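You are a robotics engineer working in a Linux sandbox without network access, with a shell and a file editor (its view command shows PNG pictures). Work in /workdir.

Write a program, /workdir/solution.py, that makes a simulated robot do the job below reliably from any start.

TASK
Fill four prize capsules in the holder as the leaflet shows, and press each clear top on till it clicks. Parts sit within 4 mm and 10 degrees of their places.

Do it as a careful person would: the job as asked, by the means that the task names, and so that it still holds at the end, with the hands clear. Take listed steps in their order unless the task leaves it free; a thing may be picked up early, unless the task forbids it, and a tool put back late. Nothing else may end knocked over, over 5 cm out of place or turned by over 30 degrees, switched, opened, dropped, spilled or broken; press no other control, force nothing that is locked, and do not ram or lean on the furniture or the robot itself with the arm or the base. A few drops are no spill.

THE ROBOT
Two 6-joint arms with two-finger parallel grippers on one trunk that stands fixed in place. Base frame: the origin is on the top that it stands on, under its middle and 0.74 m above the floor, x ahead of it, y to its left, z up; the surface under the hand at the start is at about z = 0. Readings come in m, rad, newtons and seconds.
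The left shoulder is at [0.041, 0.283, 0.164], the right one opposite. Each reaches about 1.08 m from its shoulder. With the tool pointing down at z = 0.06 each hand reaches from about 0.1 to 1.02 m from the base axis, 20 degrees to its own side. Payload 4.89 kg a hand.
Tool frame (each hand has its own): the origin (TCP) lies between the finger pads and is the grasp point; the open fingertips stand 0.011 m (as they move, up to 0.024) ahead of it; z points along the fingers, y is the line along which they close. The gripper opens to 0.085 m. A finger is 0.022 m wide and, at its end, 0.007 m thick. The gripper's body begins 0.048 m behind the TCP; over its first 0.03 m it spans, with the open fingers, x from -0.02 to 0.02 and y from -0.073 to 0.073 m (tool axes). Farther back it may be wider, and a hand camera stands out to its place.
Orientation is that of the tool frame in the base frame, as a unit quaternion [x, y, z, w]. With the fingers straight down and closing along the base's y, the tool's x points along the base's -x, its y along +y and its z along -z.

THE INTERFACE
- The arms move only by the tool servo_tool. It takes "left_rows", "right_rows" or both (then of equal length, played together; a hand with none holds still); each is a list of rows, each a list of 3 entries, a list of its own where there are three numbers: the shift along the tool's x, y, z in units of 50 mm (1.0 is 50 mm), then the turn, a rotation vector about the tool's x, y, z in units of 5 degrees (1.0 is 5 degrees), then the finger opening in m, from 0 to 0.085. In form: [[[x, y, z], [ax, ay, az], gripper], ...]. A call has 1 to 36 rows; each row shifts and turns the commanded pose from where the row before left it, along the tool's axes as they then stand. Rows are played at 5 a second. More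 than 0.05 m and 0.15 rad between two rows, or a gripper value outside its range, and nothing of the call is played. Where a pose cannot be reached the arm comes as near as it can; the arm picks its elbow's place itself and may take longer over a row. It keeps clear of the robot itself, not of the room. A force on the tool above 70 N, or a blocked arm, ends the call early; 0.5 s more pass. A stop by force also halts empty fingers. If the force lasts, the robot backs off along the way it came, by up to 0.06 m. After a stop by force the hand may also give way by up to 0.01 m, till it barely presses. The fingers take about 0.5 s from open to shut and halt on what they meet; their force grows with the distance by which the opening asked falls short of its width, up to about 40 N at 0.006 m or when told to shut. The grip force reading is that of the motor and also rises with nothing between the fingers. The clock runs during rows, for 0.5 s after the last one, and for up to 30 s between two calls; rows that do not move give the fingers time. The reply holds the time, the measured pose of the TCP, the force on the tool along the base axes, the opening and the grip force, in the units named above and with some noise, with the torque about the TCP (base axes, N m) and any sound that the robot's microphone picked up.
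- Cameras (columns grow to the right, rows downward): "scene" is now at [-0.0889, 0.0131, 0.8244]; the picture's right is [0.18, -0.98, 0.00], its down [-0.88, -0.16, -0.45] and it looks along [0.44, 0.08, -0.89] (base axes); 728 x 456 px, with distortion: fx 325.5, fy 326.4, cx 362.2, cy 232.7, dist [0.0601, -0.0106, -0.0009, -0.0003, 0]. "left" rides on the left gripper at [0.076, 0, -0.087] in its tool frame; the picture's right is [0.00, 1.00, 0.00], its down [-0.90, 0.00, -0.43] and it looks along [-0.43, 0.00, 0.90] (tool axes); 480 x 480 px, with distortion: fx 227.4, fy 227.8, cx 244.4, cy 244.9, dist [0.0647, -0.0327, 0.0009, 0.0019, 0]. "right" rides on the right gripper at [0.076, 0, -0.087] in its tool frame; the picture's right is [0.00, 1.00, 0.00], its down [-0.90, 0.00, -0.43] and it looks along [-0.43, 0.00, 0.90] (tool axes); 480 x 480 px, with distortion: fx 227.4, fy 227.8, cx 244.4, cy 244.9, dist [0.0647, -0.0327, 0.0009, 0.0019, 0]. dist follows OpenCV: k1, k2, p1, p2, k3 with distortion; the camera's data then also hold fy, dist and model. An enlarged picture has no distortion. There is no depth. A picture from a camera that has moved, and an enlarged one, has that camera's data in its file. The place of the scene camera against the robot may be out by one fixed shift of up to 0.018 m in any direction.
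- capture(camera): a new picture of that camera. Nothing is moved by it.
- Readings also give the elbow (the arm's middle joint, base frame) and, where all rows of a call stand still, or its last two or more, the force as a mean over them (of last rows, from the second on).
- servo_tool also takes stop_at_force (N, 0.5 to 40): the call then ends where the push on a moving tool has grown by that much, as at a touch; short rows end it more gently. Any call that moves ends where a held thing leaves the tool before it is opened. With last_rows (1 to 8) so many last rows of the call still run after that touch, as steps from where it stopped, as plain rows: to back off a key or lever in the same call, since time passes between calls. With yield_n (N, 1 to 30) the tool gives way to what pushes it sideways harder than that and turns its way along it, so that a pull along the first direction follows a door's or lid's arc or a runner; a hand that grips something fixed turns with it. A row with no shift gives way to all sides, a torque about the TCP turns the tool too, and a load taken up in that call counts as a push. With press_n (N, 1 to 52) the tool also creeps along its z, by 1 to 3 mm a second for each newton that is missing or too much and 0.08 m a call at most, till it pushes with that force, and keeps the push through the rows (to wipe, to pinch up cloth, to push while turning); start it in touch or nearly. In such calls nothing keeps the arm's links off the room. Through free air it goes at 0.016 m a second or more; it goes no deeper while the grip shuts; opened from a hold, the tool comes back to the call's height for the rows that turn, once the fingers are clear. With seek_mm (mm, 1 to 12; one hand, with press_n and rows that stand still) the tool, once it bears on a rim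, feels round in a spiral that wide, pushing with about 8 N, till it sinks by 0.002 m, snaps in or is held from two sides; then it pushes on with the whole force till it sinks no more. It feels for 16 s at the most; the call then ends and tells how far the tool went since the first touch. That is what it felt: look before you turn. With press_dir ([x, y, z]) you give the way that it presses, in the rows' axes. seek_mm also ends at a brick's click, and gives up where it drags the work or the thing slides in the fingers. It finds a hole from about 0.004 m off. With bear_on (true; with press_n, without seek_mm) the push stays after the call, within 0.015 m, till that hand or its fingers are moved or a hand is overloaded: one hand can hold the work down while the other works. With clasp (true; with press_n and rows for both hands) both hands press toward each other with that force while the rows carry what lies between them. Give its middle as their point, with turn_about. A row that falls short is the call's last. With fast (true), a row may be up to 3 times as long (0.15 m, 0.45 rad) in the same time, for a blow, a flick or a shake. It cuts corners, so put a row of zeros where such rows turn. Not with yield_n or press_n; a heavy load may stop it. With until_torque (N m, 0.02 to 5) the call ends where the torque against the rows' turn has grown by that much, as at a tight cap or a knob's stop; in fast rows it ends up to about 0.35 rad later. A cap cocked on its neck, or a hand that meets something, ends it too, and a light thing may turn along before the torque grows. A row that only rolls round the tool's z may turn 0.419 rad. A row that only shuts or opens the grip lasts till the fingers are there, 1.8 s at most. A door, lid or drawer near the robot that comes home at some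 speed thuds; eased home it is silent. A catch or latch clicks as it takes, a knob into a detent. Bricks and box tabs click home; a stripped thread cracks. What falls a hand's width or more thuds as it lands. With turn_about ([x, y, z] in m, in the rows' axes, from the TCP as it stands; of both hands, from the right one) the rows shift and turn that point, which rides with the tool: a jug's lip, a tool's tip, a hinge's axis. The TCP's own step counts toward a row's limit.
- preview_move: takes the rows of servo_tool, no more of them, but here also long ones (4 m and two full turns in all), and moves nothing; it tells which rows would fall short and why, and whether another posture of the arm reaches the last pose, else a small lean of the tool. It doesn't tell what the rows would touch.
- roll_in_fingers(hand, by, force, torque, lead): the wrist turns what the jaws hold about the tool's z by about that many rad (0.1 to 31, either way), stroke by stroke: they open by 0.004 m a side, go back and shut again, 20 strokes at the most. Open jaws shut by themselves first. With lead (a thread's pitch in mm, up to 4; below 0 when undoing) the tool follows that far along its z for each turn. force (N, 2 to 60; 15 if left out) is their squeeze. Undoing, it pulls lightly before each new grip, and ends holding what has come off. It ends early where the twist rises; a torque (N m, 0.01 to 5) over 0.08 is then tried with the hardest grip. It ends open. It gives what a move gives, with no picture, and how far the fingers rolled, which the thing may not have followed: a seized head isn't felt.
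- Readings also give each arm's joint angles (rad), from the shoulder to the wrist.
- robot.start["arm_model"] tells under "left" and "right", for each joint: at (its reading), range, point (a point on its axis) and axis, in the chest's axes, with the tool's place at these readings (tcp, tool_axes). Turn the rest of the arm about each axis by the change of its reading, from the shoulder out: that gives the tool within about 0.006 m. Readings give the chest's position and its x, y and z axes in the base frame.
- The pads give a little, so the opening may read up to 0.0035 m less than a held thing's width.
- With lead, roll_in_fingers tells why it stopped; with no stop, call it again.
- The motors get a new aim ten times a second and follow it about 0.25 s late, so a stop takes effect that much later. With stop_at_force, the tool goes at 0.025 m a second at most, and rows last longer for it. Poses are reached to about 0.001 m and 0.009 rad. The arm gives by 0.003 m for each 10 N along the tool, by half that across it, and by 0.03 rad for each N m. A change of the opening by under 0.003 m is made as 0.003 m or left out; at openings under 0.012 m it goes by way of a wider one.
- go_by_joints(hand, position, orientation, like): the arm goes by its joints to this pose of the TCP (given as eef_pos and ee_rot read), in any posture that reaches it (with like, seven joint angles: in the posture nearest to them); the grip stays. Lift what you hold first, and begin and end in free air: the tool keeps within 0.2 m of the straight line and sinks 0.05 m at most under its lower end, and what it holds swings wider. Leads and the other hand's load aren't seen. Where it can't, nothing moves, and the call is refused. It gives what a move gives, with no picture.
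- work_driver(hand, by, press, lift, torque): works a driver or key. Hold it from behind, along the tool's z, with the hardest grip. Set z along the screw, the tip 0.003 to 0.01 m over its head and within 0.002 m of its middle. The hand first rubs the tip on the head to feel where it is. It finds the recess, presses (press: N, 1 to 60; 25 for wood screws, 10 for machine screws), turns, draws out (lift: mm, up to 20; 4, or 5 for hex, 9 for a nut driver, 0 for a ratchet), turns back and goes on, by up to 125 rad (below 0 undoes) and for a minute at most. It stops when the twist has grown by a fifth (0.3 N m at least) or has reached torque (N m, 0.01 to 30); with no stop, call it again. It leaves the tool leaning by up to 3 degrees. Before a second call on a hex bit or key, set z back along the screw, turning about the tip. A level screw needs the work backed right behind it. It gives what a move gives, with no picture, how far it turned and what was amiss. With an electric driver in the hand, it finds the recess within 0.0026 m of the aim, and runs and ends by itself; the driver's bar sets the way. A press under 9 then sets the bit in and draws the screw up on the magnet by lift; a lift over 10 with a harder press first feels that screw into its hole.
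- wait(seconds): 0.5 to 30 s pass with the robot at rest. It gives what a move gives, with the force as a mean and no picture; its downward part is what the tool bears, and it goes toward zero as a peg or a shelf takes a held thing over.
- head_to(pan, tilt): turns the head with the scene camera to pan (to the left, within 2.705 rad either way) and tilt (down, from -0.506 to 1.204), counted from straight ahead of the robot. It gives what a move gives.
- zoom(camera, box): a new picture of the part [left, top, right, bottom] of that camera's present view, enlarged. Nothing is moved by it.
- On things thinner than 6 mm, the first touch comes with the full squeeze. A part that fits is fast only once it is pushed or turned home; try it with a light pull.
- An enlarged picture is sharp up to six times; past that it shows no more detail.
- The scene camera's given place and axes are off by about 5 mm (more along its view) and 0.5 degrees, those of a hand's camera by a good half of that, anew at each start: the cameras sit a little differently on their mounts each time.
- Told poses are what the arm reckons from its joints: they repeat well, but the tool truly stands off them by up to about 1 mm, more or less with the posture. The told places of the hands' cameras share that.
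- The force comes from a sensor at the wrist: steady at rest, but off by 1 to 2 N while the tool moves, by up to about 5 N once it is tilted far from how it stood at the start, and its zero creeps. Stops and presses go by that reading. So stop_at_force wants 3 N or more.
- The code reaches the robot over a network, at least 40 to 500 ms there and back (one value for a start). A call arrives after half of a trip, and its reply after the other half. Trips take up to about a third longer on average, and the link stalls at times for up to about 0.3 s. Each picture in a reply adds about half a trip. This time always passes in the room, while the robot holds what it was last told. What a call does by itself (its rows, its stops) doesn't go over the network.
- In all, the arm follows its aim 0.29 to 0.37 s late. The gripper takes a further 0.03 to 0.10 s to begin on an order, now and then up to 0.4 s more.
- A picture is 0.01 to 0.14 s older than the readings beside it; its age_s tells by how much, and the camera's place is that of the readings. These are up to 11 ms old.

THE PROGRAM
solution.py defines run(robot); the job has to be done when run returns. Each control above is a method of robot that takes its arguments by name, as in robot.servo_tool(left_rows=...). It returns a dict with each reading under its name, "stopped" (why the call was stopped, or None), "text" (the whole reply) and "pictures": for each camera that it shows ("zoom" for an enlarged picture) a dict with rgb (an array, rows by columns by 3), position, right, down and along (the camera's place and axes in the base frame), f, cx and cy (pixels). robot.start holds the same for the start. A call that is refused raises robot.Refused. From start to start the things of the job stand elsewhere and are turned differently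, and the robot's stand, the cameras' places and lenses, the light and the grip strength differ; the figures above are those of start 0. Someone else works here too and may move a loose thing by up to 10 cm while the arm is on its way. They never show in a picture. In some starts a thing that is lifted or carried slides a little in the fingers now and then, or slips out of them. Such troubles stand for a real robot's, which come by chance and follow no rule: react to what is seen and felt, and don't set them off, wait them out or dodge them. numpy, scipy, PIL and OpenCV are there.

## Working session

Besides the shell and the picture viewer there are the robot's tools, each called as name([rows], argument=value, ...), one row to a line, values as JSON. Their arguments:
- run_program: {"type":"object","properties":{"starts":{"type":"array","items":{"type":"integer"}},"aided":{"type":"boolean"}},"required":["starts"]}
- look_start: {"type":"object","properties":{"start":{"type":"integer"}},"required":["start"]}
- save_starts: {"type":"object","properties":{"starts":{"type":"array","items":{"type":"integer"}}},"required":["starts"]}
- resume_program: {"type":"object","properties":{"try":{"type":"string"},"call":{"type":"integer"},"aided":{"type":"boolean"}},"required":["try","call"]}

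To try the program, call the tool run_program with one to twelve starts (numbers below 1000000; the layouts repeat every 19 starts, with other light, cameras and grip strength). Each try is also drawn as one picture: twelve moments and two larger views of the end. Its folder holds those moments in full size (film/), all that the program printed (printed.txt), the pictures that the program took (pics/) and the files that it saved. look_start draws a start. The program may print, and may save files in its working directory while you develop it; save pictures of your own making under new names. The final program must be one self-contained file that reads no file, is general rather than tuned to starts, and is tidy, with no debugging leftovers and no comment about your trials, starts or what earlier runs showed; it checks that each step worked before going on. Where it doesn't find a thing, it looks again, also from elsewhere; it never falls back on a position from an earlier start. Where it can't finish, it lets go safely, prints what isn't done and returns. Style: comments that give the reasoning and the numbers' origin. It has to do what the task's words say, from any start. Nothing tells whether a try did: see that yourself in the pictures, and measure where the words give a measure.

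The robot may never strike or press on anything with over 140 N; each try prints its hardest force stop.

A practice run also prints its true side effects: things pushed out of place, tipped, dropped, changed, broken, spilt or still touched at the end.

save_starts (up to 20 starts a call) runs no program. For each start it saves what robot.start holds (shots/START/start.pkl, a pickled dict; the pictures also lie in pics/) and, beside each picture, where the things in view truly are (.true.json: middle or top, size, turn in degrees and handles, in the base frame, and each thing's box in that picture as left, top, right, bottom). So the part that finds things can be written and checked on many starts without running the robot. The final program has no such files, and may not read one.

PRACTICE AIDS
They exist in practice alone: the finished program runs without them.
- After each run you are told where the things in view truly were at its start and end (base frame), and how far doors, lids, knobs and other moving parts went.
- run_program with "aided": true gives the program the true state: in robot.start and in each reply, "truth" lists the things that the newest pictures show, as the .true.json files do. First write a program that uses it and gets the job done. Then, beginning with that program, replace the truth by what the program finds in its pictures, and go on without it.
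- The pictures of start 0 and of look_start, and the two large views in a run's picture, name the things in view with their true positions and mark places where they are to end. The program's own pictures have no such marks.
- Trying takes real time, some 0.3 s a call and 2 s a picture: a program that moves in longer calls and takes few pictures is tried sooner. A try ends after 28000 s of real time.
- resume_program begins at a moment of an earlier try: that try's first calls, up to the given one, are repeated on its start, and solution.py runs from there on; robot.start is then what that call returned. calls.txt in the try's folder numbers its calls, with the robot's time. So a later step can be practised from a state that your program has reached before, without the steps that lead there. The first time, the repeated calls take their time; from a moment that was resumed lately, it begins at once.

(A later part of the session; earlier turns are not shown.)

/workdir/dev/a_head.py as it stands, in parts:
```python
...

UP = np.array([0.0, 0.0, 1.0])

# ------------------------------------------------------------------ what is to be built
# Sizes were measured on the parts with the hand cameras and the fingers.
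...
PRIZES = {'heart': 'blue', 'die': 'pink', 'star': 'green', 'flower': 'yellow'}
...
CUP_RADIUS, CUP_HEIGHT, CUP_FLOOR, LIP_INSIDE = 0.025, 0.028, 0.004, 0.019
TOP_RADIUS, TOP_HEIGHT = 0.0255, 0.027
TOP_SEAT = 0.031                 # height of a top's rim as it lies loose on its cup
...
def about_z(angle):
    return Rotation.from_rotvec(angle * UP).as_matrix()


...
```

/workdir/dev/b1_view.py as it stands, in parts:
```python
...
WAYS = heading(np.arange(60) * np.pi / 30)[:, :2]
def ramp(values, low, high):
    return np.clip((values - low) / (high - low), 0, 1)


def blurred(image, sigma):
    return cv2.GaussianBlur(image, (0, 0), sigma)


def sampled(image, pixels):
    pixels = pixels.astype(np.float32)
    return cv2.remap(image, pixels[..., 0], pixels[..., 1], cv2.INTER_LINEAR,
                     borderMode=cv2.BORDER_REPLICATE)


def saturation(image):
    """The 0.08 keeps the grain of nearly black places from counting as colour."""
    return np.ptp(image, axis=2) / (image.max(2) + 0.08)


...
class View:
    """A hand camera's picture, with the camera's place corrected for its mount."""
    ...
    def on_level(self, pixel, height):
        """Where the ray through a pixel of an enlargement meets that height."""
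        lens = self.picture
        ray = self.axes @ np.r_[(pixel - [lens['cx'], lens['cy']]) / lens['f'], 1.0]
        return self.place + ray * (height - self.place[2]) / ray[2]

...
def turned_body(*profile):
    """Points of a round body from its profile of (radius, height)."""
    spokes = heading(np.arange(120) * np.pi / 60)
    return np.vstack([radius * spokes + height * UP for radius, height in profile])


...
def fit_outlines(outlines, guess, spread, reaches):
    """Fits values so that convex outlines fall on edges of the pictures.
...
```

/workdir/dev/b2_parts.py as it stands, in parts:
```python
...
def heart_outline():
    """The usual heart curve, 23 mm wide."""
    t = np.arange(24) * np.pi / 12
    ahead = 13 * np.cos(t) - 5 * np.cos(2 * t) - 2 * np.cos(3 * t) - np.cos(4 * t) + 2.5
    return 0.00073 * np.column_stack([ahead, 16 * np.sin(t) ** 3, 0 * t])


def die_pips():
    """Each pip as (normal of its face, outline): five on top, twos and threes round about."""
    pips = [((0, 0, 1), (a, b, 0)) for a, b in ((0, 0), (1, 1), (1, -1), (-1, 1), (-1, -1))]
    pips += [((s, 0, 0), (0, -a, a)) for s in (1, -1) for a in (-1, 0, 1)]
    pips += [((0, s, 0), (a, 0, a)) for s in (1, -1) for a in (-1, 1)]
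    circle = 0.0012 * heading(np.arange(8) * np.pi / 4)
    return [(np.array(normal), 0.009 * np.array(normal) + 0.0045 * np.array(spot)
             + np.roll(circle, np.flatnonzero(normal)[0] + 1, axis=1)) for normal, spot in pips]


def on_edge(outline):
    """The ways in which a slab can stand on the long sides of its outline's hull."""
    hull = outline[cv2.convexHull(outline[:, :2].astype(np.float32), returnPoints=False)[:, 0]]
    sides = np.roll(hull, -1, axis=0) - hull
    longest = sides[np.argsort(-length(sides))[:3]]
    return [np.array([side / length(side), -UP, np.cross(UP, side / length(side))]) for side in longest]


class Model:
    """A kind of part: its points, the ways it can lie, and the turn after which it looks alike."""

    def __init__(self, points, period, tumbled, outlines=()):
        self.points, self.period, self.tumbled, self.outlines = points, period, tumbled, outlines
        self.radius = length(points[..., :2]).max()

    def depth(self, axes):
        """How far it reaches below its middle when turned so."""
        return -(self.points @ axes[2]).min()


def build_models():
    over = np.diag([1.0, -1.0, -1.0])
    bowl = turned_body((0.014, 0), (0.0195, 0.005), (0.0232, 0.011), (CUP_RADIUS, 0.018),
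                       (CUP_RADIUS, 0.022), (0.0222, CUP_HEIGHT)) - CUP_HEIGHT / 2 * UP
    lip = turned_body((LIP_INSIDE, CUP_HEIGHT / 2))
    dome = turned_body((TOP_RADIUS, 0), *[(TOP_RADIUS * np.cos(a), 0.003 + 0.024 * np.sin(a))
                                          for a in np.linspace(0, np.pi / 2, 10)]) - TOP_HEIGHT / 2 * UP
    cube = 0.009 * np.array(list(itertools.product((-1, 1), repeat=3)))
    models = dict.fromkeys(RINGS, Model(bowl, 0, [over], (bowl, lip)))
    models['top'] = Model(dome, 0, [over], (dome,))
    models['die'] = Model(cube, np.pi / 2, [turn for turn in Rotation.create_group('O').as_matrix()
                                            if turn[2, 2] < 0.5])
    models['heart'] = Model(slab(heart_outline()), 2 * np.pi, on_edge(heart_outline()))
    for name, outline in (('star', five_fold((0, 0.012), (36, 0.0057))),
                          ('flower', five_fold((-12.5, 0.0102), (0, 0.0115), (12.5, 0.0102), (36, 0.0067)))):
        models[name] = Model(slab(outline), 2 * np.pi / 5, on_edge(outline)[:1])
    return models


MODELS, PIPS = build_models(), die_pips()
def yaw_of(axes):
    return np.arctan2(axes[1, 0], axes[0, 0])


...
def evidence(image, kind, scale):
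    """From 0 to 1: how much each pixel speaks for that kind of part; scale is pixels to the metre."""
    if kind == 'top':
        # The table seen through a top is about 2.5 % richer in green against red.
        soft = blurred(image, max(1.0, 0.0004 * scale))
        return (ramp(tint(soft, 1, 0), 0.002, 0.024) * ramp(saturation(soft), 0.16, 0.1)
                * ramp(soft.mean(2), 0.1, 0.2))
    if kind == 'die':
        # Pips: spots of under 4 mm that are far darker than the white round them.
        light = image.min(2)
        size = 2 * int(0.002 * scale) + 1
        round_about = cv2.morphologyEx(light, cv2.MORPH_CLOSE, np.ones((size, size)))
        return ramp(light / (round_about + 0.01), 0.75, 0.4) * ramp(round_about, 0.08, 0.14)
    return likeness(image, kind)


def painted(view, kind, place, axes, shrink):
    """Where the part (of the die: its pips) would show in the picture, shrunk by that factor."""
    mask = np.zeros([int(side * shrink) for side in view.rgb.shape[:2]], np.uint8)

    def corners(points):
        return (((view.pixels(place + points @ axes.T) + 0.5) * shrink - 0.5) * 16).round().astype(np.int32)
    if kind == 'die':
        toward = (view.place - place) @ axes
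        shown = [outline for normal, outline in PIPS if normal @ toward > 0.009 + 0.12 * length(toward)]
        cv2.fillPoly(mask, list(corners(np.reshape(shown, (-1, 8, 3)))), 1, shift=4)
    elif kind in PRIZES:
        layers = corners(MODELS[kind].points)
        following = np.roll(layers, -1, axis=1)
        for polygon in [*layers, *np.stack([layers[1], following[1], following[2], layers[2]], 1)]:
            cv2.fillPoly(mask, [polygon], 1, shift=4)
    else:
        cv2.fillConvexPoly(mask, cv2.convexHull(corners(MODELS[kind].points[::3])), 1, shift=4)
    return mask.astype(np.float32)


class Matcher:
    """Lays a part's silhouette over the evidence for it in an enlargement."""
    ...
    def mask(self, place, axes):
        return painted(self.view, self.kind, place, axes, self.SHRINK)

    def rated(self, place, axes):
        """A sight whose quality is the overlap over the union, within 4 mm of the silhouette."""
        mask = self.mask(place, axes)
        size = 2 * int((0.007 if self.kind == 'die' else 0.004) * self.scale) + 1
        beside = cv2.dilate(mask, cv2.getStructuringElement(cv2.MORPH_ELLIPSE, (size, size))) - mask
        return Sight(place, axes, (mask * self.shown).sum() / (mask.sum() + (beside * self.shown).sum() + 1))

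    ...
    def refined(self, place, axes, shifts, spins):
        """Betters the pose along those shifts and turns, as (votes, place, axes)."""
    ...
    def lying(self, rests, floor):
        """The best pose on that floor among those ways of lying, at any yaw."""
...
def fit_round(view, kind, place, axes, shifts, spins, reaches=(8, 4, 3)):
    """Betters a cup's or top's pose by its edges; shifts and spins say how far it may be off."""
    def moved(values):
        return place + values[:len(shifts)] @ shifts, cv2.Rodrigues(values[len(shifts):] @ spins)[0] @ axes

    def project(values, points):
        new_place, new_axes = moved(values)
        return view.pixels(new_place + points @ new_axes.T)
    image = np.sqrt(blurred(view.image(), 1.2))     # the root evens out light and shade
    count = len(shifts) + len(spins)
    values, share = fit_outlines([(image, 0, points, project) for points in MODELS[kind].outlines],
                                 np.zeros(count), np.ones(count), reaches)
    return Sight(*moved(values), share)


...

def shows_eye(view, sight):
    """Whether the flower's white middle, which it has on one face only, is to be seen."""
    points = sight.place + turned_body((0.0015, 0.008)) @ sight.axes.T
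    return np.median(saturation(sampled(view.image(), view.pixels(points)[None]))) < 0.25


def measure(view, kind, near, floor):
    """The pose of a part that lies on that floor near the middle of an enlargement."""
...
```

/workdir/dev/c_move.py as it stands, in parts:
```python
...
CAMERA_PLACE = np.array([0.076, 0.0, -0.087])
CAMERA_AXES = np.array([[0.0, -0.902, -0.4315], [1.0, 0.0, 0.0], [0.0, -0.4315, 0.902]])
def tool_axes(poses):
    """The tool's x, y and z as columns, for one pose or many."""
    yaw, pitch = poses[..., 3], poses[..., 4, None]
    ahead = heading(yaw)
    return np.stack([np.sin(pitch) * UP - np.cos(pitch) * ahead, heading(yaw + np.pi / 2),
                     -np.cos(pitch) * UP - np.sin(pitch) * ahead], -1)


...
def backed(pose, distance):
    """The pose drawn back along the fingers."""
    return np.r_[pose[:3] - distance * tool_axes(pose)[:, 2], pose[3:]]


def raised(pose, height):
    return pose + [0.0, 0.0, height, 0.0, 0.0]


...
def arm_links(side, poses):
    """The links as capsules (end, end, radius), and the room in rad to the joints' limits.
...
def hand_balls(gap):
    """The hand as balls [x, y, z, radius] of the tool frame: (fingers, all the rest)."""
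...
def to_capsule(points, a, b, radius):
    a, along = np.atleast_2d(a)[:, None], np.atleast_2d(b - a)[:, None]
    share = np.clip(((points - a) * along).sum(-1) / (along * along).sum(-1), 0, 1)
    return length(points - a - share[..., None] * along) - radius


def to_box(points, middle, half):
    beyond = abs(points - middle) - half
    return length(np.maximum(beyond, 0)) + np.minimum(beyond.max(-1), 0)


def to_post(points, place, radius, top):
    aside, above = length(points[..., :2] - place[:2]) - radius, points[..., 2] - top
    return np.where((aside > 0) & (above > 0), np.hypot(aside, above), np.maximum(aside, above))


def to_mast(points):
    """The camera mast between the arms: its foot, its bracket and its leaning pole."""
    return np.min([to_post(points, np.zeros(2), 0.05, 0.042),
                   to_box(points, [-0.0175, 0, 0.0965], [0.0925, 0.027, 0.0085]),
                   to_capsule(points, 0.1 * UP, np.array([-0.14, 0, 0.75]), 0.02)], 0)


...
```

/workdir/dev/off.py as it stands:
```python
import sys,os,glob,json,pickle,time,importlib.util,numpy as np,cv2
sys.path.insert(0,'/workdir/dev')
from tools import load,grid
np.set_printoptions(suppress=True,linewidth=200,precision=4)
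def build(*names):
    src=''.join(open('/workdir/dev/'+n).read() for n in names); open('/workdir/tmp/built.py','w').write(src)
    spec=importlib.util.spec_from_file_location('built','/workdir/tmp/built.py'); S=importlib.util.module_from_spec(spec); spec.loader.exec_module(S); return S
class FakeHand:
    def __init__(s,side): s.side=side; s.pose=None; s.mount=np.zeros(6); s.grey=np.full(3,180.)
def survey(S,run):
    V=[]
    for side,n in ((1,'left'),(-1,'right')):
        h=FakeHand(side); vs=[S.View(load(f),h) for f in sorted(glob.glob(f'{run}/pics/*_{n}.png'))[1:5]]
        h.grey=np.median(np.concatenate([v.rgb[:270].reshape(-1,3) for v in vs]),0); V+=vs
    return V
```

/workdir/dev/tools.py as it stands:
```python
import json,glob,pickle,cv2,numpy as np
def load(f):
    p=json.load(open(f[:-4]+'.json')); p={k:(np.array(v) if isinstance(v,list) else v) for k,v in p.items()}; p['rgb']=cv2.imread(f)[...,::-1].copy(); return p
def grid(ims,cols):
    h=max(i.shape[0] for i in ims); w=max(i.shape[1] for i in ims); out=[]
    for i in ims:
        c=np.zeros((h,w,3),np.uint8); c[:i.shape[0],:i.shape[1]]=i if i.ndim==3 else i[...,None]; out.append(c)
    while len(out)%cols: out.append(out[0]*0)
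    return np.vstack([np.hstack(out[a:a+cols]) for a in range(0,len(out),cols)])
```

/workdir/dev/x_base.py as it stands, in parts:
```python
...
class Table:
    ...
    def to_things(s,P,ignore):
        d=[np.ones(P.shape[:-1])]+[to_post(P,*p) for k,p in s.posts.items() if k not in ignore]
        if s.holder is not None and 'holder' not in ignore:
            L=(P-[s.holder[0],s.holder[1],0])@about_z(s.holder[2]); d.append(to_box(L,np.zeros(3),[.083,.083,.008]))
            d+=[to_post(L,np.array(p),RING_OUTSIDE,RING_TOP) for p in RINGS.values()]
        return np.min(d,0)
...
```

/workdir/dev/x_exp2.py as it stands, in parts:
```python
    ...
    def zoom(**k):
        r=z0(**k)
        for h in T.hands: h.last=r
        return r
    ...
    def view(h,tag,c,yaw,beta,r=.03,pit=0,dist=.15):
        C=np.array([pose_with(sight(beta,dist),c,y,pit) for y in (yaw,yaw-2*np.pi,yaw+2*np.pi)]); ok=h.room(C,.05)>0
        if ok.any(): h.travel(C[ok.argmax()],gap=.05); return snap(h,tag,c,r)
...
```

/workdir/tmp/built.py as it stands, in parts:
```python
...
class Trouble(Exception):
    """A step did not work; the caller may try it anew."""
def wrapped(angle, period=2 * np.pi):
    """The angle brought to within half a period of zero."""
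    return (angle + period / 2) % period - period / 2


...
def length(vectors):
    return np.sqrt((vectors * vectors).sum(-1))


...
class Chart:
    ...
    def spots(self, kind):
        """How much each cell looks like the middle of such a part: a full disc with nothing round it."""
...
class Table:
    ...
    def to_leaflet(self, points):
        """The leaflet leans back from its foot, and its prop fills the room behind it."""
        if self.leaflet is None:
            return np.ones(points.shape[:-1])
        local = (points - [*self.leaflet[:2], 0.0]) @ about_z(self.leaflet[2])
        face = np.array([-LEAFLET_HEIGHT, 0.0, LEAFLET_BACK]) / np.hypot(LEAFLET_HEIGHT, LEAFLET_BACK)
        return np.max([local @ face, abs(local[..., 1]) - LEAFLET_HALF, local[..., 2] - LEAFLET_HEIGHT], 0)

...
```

View /workdir/tmp/a.png

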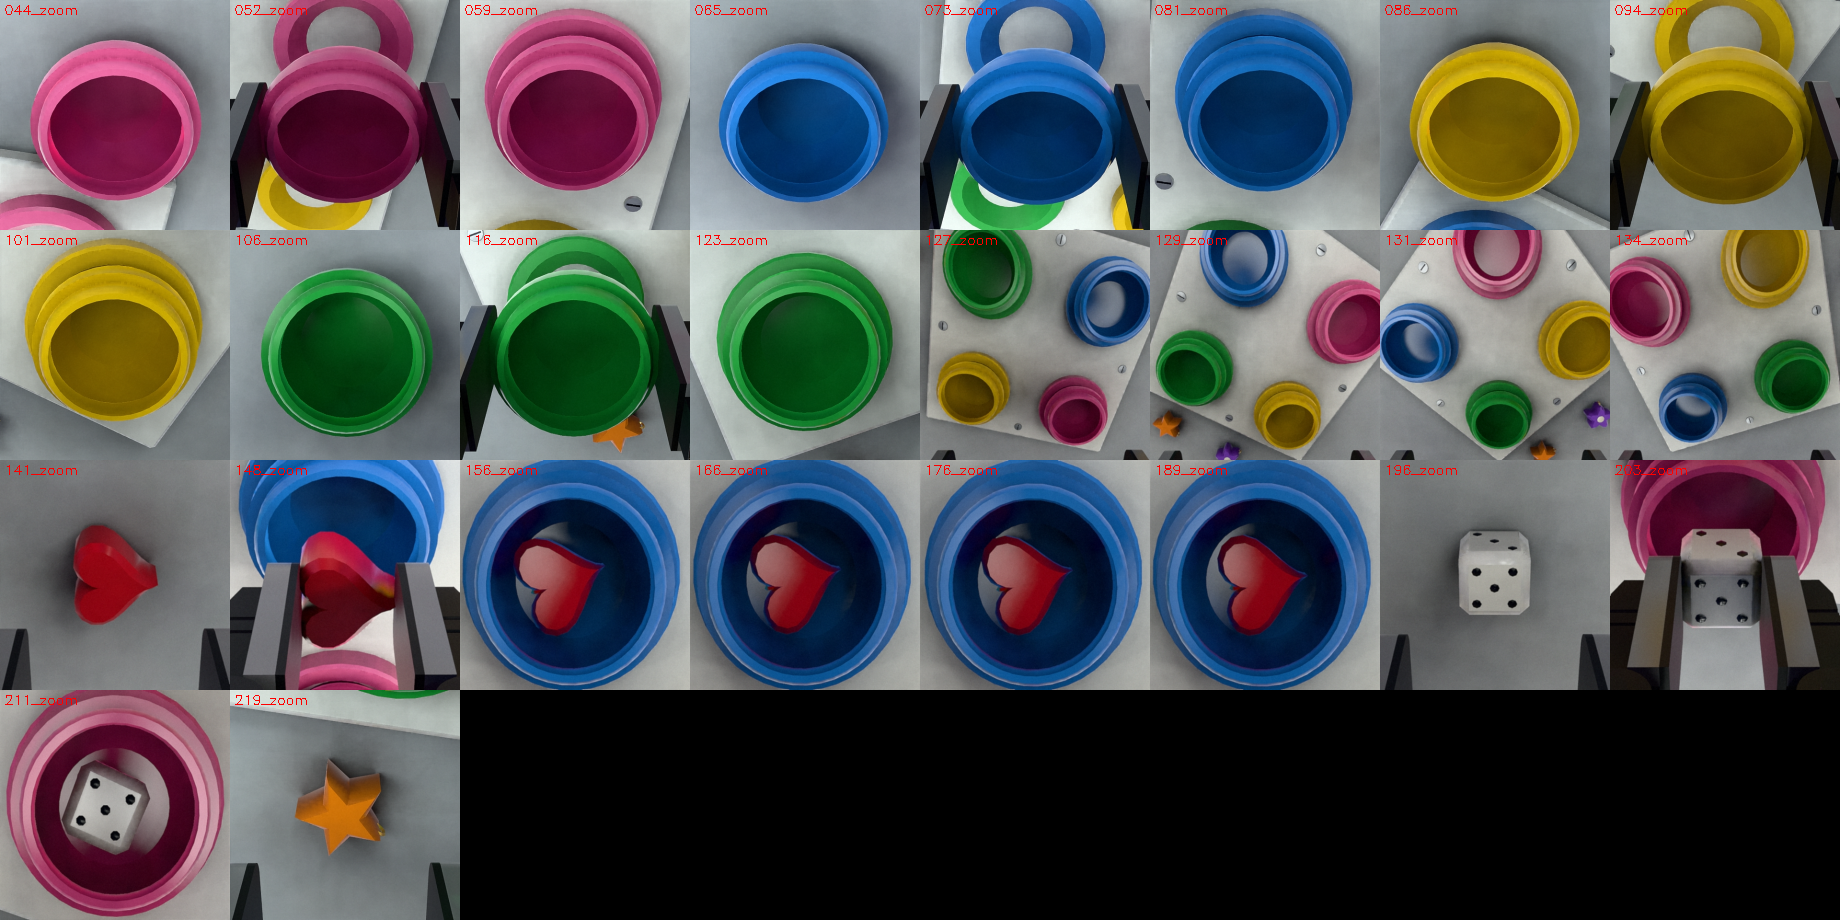

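```bash
cd /workdir; python3 - <<'E'
s=open('dev/c_move.py').read()
head=s[:s.index('def to_mast(points):')]
head=head.replace("""    return np.r_[pose[:3] - distance * tool_axes(pose)[:, 2], pose[3:]]
""","""    return np.concatenate([pose[..., :3] - distance * tool_axes(pose)[..., 2], pose[..., 3:]], -1)
""")
tail='''def to_pole(points):
    """The leaning pole of the camera mast between the arms."""
    return to_capsule(points, 0.1 * UP, np.array([-0.14, 0, 0.75]), 0.02)


def to_mast(points):
    return np.min([to_pole(points), to_post(points, np.zeros(2), 0.05, 0.042),
                   to_box(points, [-0.0175, 0, 0.0965], [0.0925, 0.027, 0.0085])], 0)


def between(start, end, step, turn):
    """Poses on the straight way, the end included, at most that step and turn apart."""
    count = np.ceil(max(length(end[:3] - start[:3]) / step, abs(end[3:] - start[3:]).sum() / turn, 1))
    return np.linspace(start, end, int(count) + 1)[1:]


class Hand:
    """One arm with its gripper and camera."""

    def __init__(self, robot, name, table):
        self.robot, self.name, self.table = robot, name, table
        self.side = 1 if name == 'left' else -1
        # Out to the side, so that even this arm's shoulder is turned out of the other's way.
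        self.parking = np.array([0.3, self.side * 0.6, 0.33, 0.0, 0.0])
        self.mount = np.zeros(6)    # how the camera truly sits against its told place
        self.grey = None            # the table's colour in this camera
        self.holder = None          # [x, y, yaw] as this arm finds it; the arms differ by 1 mm
        self.load = None            # balls of the tool frame round what is held
        self.failed = []            # poses that did not work, and are not tried again
        self.clicks = 0
        self.pose = np.zeros(5)
        self.aim = np.eye(3)        # the commanded tool axes
        self.take(robot.start)
        self.opening = min(self.gap, 0.085)

    def take(self, reply):
        """Notes the readings, and counts further rows from where the tool really is."""
        def read(key):
            return reply[f'{self.name}_{key}']
        self.place = np.array(read('eef_pos'))
        self.axes = Rotation.from_quat(read('ee_rot')).as_matrix()
        self.gap, self.squeeze = read('finger_gap'), read('grip_force')
        self.clicks += any('snap' in line or 'click' in line
                           for line in reply['text'].splitlines() if line.startswith('heard'))
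        self.pose = np.r_[self.place, self.pose[3:]]
        # Turns are reached to 0.009 rad; beyond that the arm has fallen short of its aim.
        if Rotation.from_matrix(self.aim.T @ self.axes).magnitude() > 0.015:
            joints = read('joint angles')
            wound = self.side * (joints[6] - joints[0])
            yaw = np.arctan2(-self.axes[0, 1], self.axes[1, 1])
            self.pose[3:] = wound + wrapped(yaw - wound), np.arctan2(self.axes[2, 0], -self.axes[2, 2])
            self.aim = self.axes

    def holds(self):
        """Whether the fingers are pressing on something that keeps them apart."""
        return self.gap > self.opening + 0.001 and self.squeeze > 5

    def rows(self, poses, step, turn):
        """Rows that lead straight through the poses, each with the pose that it makes for."""
        rows, place, axes = [], self.place, self.aim
        for start, end in zip([self.pose, *poses], poses):
            for pose in between(start, end, step, turn):
                spin = Rotation.from_matrix(axes.T @ tool_axes(pose)).as_rotvec()
                parts = 1 + int(length(spin) / (turn + 0.015))
                rows += [([((pose[:3] - place) @ axes * (part == 0) / 0.05).tolist(),
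                           (np.degrees(spin) / parts / 5).tolist(), self.opening], pose) for part in range(parts)]
                place, axes = pose[:3], tool_axes(pose)
        return rows

    def play(self, *poses, gap=None, step=0.04, still=2, **options):
        """Goes straight through the poses and settles.  Returns why it stopped early, or None."""
        self.opening = float(self.opening if gap is None else gap)
        rows = self.rows(poses, step, 0.13) + [([[0, 0, 0], [0, 0, 0], self.opening], None)] * still
        for first in range(0, len(rows), 36):
            batch = rows[first:first + 36]
            reply = self.robot.servo_tool(**{f'{self.name}_rows': [row for row, _ in batch]}, **options)
            for pose in [pose for _, pose in batch if pose is not None][-1:]:
                self.pose, self.aim = pose, tool_axes(pose)
            self.take(reply)
            if reply['stopped']:
                break
        return reply['stopped']

    def set_gap(self, gap):
        self.play(gap=gap, still=4)

    def room(self, poses, gap, ignore=None):
        """For each pose, the room that is left beyond the safety margins; below 0 it is blocked."""
        poses = np.atleast_2d(poses)
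        links, slack = arm_links(self.side, poses)
        fingers, body = hand_balls(gap)
        balls = np.vstack([body, fingers] + ([] if self.load is None else [self.load]))
        hand = poses[:, None, :3] + np.einsum('nij,kj->nki', tool_axes(poses), balls[:, :3])
        hand_radius = balls[:, 3]
        arm = np.concatenate([np.linspace(*links[name][:2], 5, axis=1)
                              for name in ('wrist 1', 'wrist 2', 'wrist 3', 'forearm')], 1)
        both = np.concatenate([hand, arm], 1)
        radius = np.r_[hand_radius, np.full(arm.shape[1], 0.04)]
        spans = [self.table.to_leaflet(both) - radius - 0.006,
                 self.table.to_things(hand, ignore) - hand_radius - 0.0015,
                 hand[:, :len(body), 2] - body[:, 3] - 0.008,
                 to_mast(both) - radius - 0.012]
        # The controller refuses to come within about 0.04 of the robot's own links.
        spans += [to_pole(both) - radius - 0.04, to_capsule(hand, *links['forearm']) - hand_radius - 0.04]
        spans += [to_pole(np.linspace(*links[name][:2], 6, axis=1)) - links[name][2] - 0.04
                  for name in ('upper arm', 'elbow')]
        spans += [(to_capsule(both, *links[name]) - radius - 0.04)[:, :-5]
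                  for name in ('base', 'shoulder', 'upper arm')]
        other = self.table.hands[self.side > 0]
        spans += [to_capsule(both, *link) - radius - 0.045
                  for link in arm_links(other.side, other.parking[None])[0].values()]
        return np.min([span.min(1) for span in spans] + [0.1 * (slack - 0.08)], 0)

    def choice(self, poses, gap, ignore=None):
        """A cost for each pose: small if it is roomy and untried, and endless if it is blocked."""
        room = self.room(poses, gap, ignore)
        cost = np.where(room < 0, np.inf, 2 * ramp(room, 0.006, 0.0))
        for pose in self.failed:
            cost += 10 * (length((poses - pose) / [0.03, 0.03, 0.07, 0.3, 0.2]) < 1)
        return cost

    def clear(self, way, gap):
        """Whether the straight legs of a way are free; leaving a tight spot is allowed."""
        for start, end in zip([self.pose, *way], way):
            room = self.room(np.vstack([start, between(start, end, 0.008, 0.1)]), gap)
            if room.min() < min(0.0, room[0] - 0.001) or (end is not way[-1] and room[-1] < -0.002):
                return False
        return True

    def ways_to(self, goal):
        """Ways to the goal, the best first: straight, over a lift, or by way of open spots."""
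        start = self.pose
        if self.load is not None:
            for route in self.table.routes(start[:2], goal[:2]):
                shares = np.cumsum(length(np.diff(route, axis=0)) + 1e-6)
                way = [np.r_[spot, start[2:] + (goal[2:] - start[2:]) * share / shares[-1]]
                       for spot, share in zip(route[1:], shares)]
                yield way
                yield [raised(pose, 0.022) for pose in [start] + way] + [goal]
        yield [goal]
        for height in (0.085, 0.12, 0.17):
            yield [raised(pose, max(0.0, height - pose[2])) for pose in (start, goal)] + [goal]
        for height, x, y in itertools.product((0.13, 0.25), (0.28, 0.36, 0.2), (0.12, 0.25, 0.0, 0.38)):
            spot = np.array([x, self.side * y, height])
            yield [np.r_[spot, (start[3:] + goal[3:]) / 2], goal]
            for back in (0.0, 0.04):
                yield [backed(start, back), np.r_[spot, start[3:]], np.r_[spot, start[3], 0.0],
                       np.r_[spot, goal[3], 0.0], np.r_[spot, goal[3:]], backed(goal, back), goal]

    def travel(self, goal, gap=None):
        """Goes to a pose in free air by a way that the controller accepts; gently with a load."""
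        widest = max(self.gap, gap or 0.0)
        free = (way for way in self.ways_to(goal) if self.clear(way, widest))
        for way in itertools.islice(free, 8):
            rows = [row for row, _ in self.rows(way, 0.3, 0.6)]
            if 'fall short' not in self.robot.preview_move(**{f'{self.name}_rows': rows})['text']:
                stopped = self.play(*way, gap=gap, step=0.04 if self.load is None else 0.025)
                if self.load is not None and not self.holds():
                    raise Trouble('the part slipped out of the fingers')
                if not stopped and length((self.pose - goal) / [0.005, 0.005, 0.005, 0.03, 0.03]) < 1:
                    return
                break
        self.failed.append(goal)
        raise Trouble(f'the {self.name} hand cannot get to {np.round(goal, 2)}')

    def land(self, goal):
        """Goes straight to the goal, feeling for obstacles.  Returns how far short it ended.

        The arm ignores steps under about 1 mm, so the last 6 mm are one fresh step,
        counted from the measured pose; that lands within about 0.5 mm.
        """
        back = self.place - goal[:3]
        short = np.r_[goal[:3] + 0.006 * back / length(back), goal[3:]]
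        for _ in range(3):
            if self.play(short, step=0.004, stop_at_force=5) or self.play(goal, step=0.002, stop_at_force=5):
                break
            if length(self.place[:2] - goal[:2]) < 0.0008:
                break
        return length(self.place - goal[:3])

    def withdraw(self, distance):
        self.play(backed(self.pose, distance), step=0.015)

    def park(self):
        if length(self.place - self.parking[:3]) > 0.02:
            self.travel(self.parking)

    def look(self, point=None, radius=None):
        """A picture: the whole view, or an enlargement of that radius round a point."""
        if point is None:
            return View(self.robot.capture(camera=self.name)['pictures'][self.name], self)
        lens = dict(self.robot.start['pictures'][self.name], position=self.place + self.axes @ CAMERA_PLACE)
        lens.update(zip(('right', 'down', 'along'), (self.axes @ CAMERA_AXES).T))
        whole = View(lens, self)
        pixels = whole.pixels(point + radius * np.vstack([whole.axes.T[:2], -whole.axes.T[:2]]))
        # A box of a sixth of the picture gives all the sharpness there is.
        size = np.array(whole.rgb.shape[1::-1])
        half = np.clip(np.ptp(pixels, axis=0).max() / 2, size.min() / 12, size.min() / 2)
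        middle = np.clip(pixels.mean(0), half, size - half)
        box = np.r_[middle - half, middle + half].round().astype(int).tolist()
        return View(self.robot.zoom(camera=self.name, box=box)['pictures']['zoom'], self)
'''
open('dev/c_move.py','w').write(head+tail)
E
grep -rh "reach\|short" runs/*/printed.txt | cut -c1-300 | sort | uniq -c | sort -rn | head -8; grep -rh -i "heard" runs/*/printed.txt | cut -c1-200 | sort | uniq -c | sort -rn | head; ls runs/012_start8/pics runs/008_start0/pics | head -100 | tr '\n' ' '
```

```text
      5     raise Trouble(f'the {self.name} hand did not arrive ({stopped or "out of reach"})')
      2 <run_path>.Trouble: the right hand did not arrive (out of reach)
      1 the left hand did not arrive (out of reach)
      1 right hand out of reach, approached as far as the arm can: row 18 (row 18: joint 6 at its end (1 is at the shoulder); short by 0.001 m and 0.105 rad)
      1 left hand would fall short: row 2, 3 (row 2: the arm would meet the robot's body; short by 0.04 m and 0.0 rad; no clear posture reaches the last pose from here; it does with the tool turned by [0.192, -0.192, 0.0] rad about the base axes)
      1 every row is in reach
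      1 [0.3, 0.2, 0.025] 0.09 {'stopped': None, 'every row is in reach': '', 'pictures': {}}
      1 [0.159, 0.264, 0.025] 0.14 {'stopped': None, 'left hand would fall short': "row 2, 3 (row 2: the arm would meet the robot's body; short by 0.03 m and 0.367 rad; no clear posture reaches the last pose from here; it does with the tool turned by [0.105, -0.244, 0.0] rad about the base axes)", 'pictures
      1    TEXT ['heard: snap']
runs/008_start0/pics: 000_left.json 000_left.png 000_right.json 000_right.png 000_scene.json 000_scene.png 039_zoom.json 039_zoom.png 045_left.json 045_left.png 055_zoom.json 055_zoom.png 063_zoom.json 063_zoom.png 067_right.json 067_right.png 068_zoom.json 068_zoom.png 076_zoom.json 076_zoom.png 079_zoom.json 079_zoom.png 086_zoom.json 086_zoom.png 090_right.json 090_right.png 092_right.json 092_right.png 095_right.json 095_right.png 097_right.json 097_right.png 100_right.json 100_right.png 101_zoom.json 101_zoom.png 104_right.json 104_right.png 105_zoom.json 105_zoom.png  runs/012_start8/pics: 000_left.json 000_left.png 000_right.json 000_right.png 000_scene.json 000_scene.png 003_left.json 003_left.png 006_left.json 006_left.png 008_left.json 008_left.png 015_left.json 015_left.png 018_zoom.json 018_zoom.png 022_left.json 022_left.png 023_left.json 023_left.png 024_zoom.json 024_zoom.png 027_right.json 027_right.png 030_right.json 030_right.png 032_right.json 032_right.png 039_right.json 039_right.png 043_zoom.json 043_zoom.png 046_right.json 046_right.png 047_right.json 047_right.png 048_zoom.json 048_zoom.png 051_right.json 051_right.png 053_right.json 053_right.png 055_right.json 055_right.png 062_right.json 062_right.png 066_zoom.json 066_zoom.png 069_right.json 069_right.png 070_right.json 070_right.png 071_zoom.json 071_zoom.png 
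```

```bash
cd /workdir; cat > tmp/t6.py <<'E'
import sys; sys.path.insert(0,'dev')
from off import *
S=build('a_head.py','b1_view.py','b2_parts.py')
R=pickle.load(open('runs/016_start24/rec.pkl','rb')); ims=[]
for tag,side,mount,grey,pic,tr in R:
    if tag!='dice': continue
    h=FakeHand(1); h.mount=mount; h.grey=grey; v=S.View(pic,h)
    mid=v.on_level(np.array([240,240.]),.01); a,b=S.measure(v,'die',mid,0); m=S.Matcher(v,'die',mid)
    k=m.mask(a.place,a.axes); ims.append(cv2.resize((np.dstack([k,m.shown,m.shown])*255).astype(np.uint8)[50:190,50:190],None,fx=2.5,fy=2.5,interpolation=0))
    print(k.sum(),m.shown.sum(),(k*m.shown).sum())
cv2.imwrite('tmp/a.png',grid(ims,4))
E
python3 tmp/t6.py
```

```text
443.0 1068.3091 341.7256
489.0 2028.5352 383.6502
433.0 1800.9694 295.7134
486.0 2259.7043 345.79547
```

View /workdir/tmp/a.png

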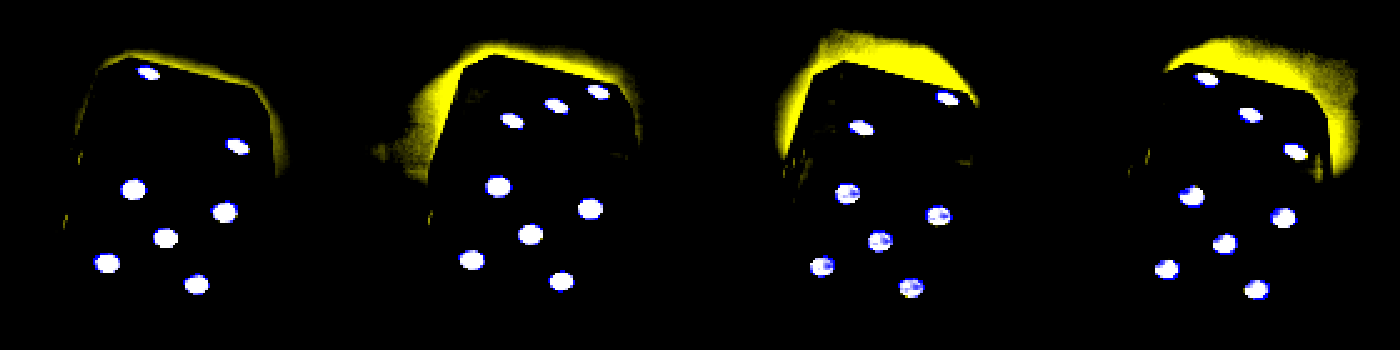

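```bash
cd /workdir; python3 - <<'E'
s=open('dev/b2_parts.py').read()
s=s.replace("""        # Pips: spots of under 4 mm that are far darker than the white round them.
        light = image.min(2)
        size = 2 * int(0.002 * scale) + 1
        round_about = cv2.morphologyEx(light, cv2.MORPH_CLOSE, np.ones((size, size)))
        return ramp(light / (round_about + 0.01), 0.75, 0.4) * ramp(round_about, 0.08, 0.14)
""","""        # Pips are far darker than the white within 2 mm, whichever way one goes; shadows are not.
        light, reach = image.min(2), int(0.002 * scale)
        offsets = np.stack(np.mgrid[-reach:reach + 1, -reach:reach + 1], -1)
        lines = [((abs(offsets @ way) < 0.7) & (length(offsets) <= reach)).astype(np.uint8) for way in WAYS[:30:3]]
        white = np.min([cv2.morphologyEx(light, cv2.MORPH_CLOSE, line) for line in lines], 0)
        return ramp(light / (white + 0.01), 0.75, 0.45) * ramp(white, 0.06, 0.12)
""")
s=s.replace("circle = 0.0012 *","circle = 0.0011 *")
s=s.replace("""        for polygon in [*layers, *np.stack([layers[1], following[1], following[2], layers[2]], 1)]:
""","""        walls = np.stack([layers[:-1], following[:-1], following[1:], layers[1:]], 2)
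        for polygon in [*layers, *walls.reshape(-1, 4, 2)]:
""")
s=s.replace('''    """A kind of part: its points, the ways it can lie, and the turn after which it looks alike."""

    def __init__(self, points, period, tumbled, outlines=()):
        self.points, self.period, self.tumbled, self.outlines = points, period, tumbled, outlines
        self.radius = length(points[..., :2]).max()
''','''    """A kind of part.

    It looks alike after a turn by period, can lie tumbled in those ways, and has that width
    between the fingers at the height of its waist.  Round parts have outlines to fit edges to.
    """

    def __init__(self, points, period, tumbled, width, waist, outlines=()):
        self.points, self.period, self.tumbled = points, period, tumbled
        self.width, self.waist, self.outlines = width, waist, outlines
        self.radius = length(points[..., :2]).max()
''')
s=s.replace("Model(bowl, 0, [over], (bowl, lip))","Model(bowl, 0, [over], 2 * CUP_RADIUS, 0.006, (bowl, lip))")
s=s.replace("Model(dome, 0, [over], (dome,))","Model(dome, 0, [over], 2 * TOP_RADIUS, -0.0095, (dome,))")
s=s.replace("""                                            if turn[2, 2] < 0.5])""","""                                            if turn[2, 2] < 0.5], 0.018, 0.0)""")
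s=s.replace("2 * np.pi, on_edge(heart_outline()))","2 * np.pi, on_edge(heart_outline()), 0.021, 0.0)")
s=s.replace("on_edge(outline)[:1])","on_edge(outline)[:1], 0.021, 0.0)")
s=s.replace("""    image = np.sqrt(blurred(view.image(), 1.2))     # the root evens out light and shade
    count = len(shifts) + len(spins)
    values, share = fit_outlines([(image, 0, points, project) for points in MODELS[kind].outlines],
""","""    image, sign = np.sqrt(blurred(view.image(), 1.2)), 0     # the root evens out light and shade
    if kind == 'top':
        image, sign = image.mean(2), -1     # its very edge shines, so the light drops just outside
    count = len(shifts) + len(spins)
    values, share = fit_outlines([(image, sign, points, project) for points in MODELS[kind].outlines],
""")
s=s.replace("""    dome = turned_body((TOP_RADIUS, 0), *[(TOP_RADIUS * np.cos(a), 0.003 + 0.024 * np.sin(a))
                                          for a in np.linspace(0, np.pi / 2, 10)]) - TOP_HEIGHT / 2 * UP""",
"""    dome = turned_body((TOP_RADIUS, 0), *[(TOP_RADIUS * np.cos(a), 0.004 + 0.023 * np.sin(a))
                                          for a in np.linspace(0, np.pi / 2, 10)]) - TOP_HEIGHT / 2 * UP""")
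s=s[:s.index('def shows_eye')]+'''def eye_side_up(view, sight):
    """The flower's sight, turned over if need be so that its one white middle is on the z side."""
    toward = np.sign((view.place - sight.place) @ sight.axes[:, 2])
    points = sight.place + turned_body((0.0015, 0.008 * toward)) @ sight.axes.T
    white = np.median(saturation(sampled(view.image(), view.pixels(points)[None]))) < 0.3
    return sight if white == (toward > 0) else sight._replace(axes=sight.axes * [1, -1, -1])


def measure(view, kind, near, floor):
    """The pose of a part that lies on that floor somewhere in an enlargement."""
    matcher, model = Matcher(view, kind, near), MODELS[kind]
    upright = matcher.lying([about_z(k * np.pi / 2) for k in range(4 if kind == 'die' else 1)], floor)
    sights = [upright, matcher.lying(model.tumbled, floor)]
    if kind not in PRIZES:
        fits = [fit_round(view, kind, sight.place, sight.axes, 0.003 * np.eye(3)[:2], NONE) for sight in sights]
        sights = [fit._replace(quality=(fit.quality + sight.quality) / 2) for fit, sight in zip(fits, sights)]
    # Parts mostly lie upright, so a tumbled pose has to fit clearly better.
    sight = sights[int(sights[1].quality > sights[0].quality + 0.03)]
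    return eye_side_up(view, sight) if kind == 'flower' else sight


def measure_held(view, kind, place, axes, tool):
    """The pose of a held part that was expected there.  The pads let it slide and swing between them."""
    slides = tool.T[[0, 2]]
    if kind in PRIZES:
        matcher = Matcher(view, kind, place)
        _, place, axes = matcher.refined(place, axes, 0.002 * tool.T[:2], 0.1 * tool.T[2:])
        return matcher.rated(*matcher.refined(place, axes, 0.001 * tool.T, 0.06 * tool.T[1:])[1:])
    return fit_round(view, kind, place, axes, np.vstack([0.003 * slides, 0.001 * tool.T[1]]),
                     0.1 * tool.T[1:2], (24, 12, 5, 3))
'''
open('dev/b2_parts.py','w').write(s)
s=open('dev/a_head.py').read()
s=s.replace("UP = np.array([0.0, 0.0, 1.0])\n","UP = np.array([0.0, 0.0, 1.0])\nNONE = np.zeros((0, 3))\n")
s=s.replace("TOP_RADIUS, TOP_HEIGHT = 0.0255, 0.027","TOP_RADIUS, TOP_HEIGHT = 0.0257, 0.027")
open('dev/a_head.py','w').write(s)
E
cat > tmp/t1.py <<'E'
import sys; sys.path.insert(0,'dev')
from off import *
S=build('a_head.py','b1_view.py','b2_parts.py')
R=pickle.load(open('runs/016_start24/rec.pkl','rb')); ims=[]
for tag,side,mount,grey,pic,tr in R:
    if tag=='leaf': continue
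    h=FakeHand(1); h.mount=mount; h.grey=grey; v=S.View(pic,h); kind='die' if tag=='dice' else tag
    mid=v.on_level(np.array([240,240.]),.01); t=min([a for a in tr if tag in a['name']],key=lambda a:np.hypot(*(a['centre'][:2]-mid[:2])))
    t0=time.time(); a=S.measure(v,kind,mid,0); dt=time.time()-t0
    print(kind,t['tilt'],np.round((a.place-t['centre'])*1e3,1),a.axes[:,2].round(2),round(np.degrees(S.wrapped(S.yaw_of(a.axes)-np.radians(t['yaw']+90))),1),round(a.quality,2),round(dt,2))
E
python3 tmp/t1.py
```

```text
die 0 [-0.4  0.6  0. ] [0. 0. 1.] 0.5 0.87 0.22
die 0 [-0.4  0.4  0. ] [0. 0. 1.] -0.1 0.81 0.21
die 0 [-0.8 -0.   0. ] [0. 0. 1.] 0.8 0.77 0.2
die 0 [-0.1  0.1  0. ] [0. 0. 1.] 0.4 0.81 0.21
flower 0 [-0.9 -0.9 -0.5] [0. 0. 1.] -72.5 0.88 0.06
flower 0 [-1.4 -0.5 -0.5] [0. 0. 1.] -72.2 0.84 0.07
flower 0 [-1.2 -0.9 -0.5] [0. 0. 1.] -72.3 0.83 0.07
flower 0 [-0.9 -1.1 -0.5] [0. 0. 1.] -72.5 0.81 0.07
flower 90 [-0.4  0.9  0.4] [ 0.14 -0.99  0.  ] -89.1 0.92 0.06
flower 90 [-0.6  0.8  0.4] [ 0.13 -0.99  0.  ] -89.5 0.93 0.07
flower 90 [-0.3  0.8  0.4] [-0.13  0.99 -0.  ] -89.3 0.91 0.07
flower 90 [-0.2  0.4  0.4] [-0.13  0.99 -0.  ] -89.5 0.96 0.07
star 0 [ 0.5 -0.5 -0.5] [0. 0. 1.] -144.2 0.91 0.06
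star 0 [-0.2 -0.4 -0.5] [0. 0. 1.] -143.9 0.92 0.06
star 0 [ 0.3 -0.7 -0.5] [0. 0. 1.] -143.9 0.88 0.05
star 0 [ 0.6 -0.5 -0.5] [0. 0. 1.] -144.3 0.91 0.06
heart 0 [-0.1  0.1 -0.5] [0. 0. 1.] 0.0 0.97 0.16
heart 0 [-0.2  0.3 -0.5] [0. 0. 1.] 1.5 0.95 0.16
heart 0 [-0.2  0.5 -0.5] [0. 0. 1.] 0.2 0.94 0.15
heart 0 [-0.2  0.2 -0.5] [0. 0. 1.] 0.7 0.93 0.15
top 0 [ 0.2  0.1 -0.5] [0. 0. 1.] -109.7 0.7 0.05
top 0 [-0.5 -0.6 -0.5] [0. 0. 1.] -108.7 0.85 0.05
top 0 [-0.  -0.4 -0.5] [0. 0. 1.] 93.4 0.67 0.05
top 0 [ 0.1 -0.6 -0.5] [0. 0. 1.] 89.0 0.84 0.05
top 0 [ 0.2  0.3 -0.5] [0. 0. 1.] 18.0 0.74 0.04
top 0 [-1.1  1.7 -0.5] [0. 0. 1.] 12.4 0.88 0.04
top 0 [ 0.7  0.8 -0.5] [0. 0. 1.] 45.0 0.63 0.04
top 0 [-0.2 -0.2 -0.5] [0. 0. 1.] 51.8 0.72 0.04
```

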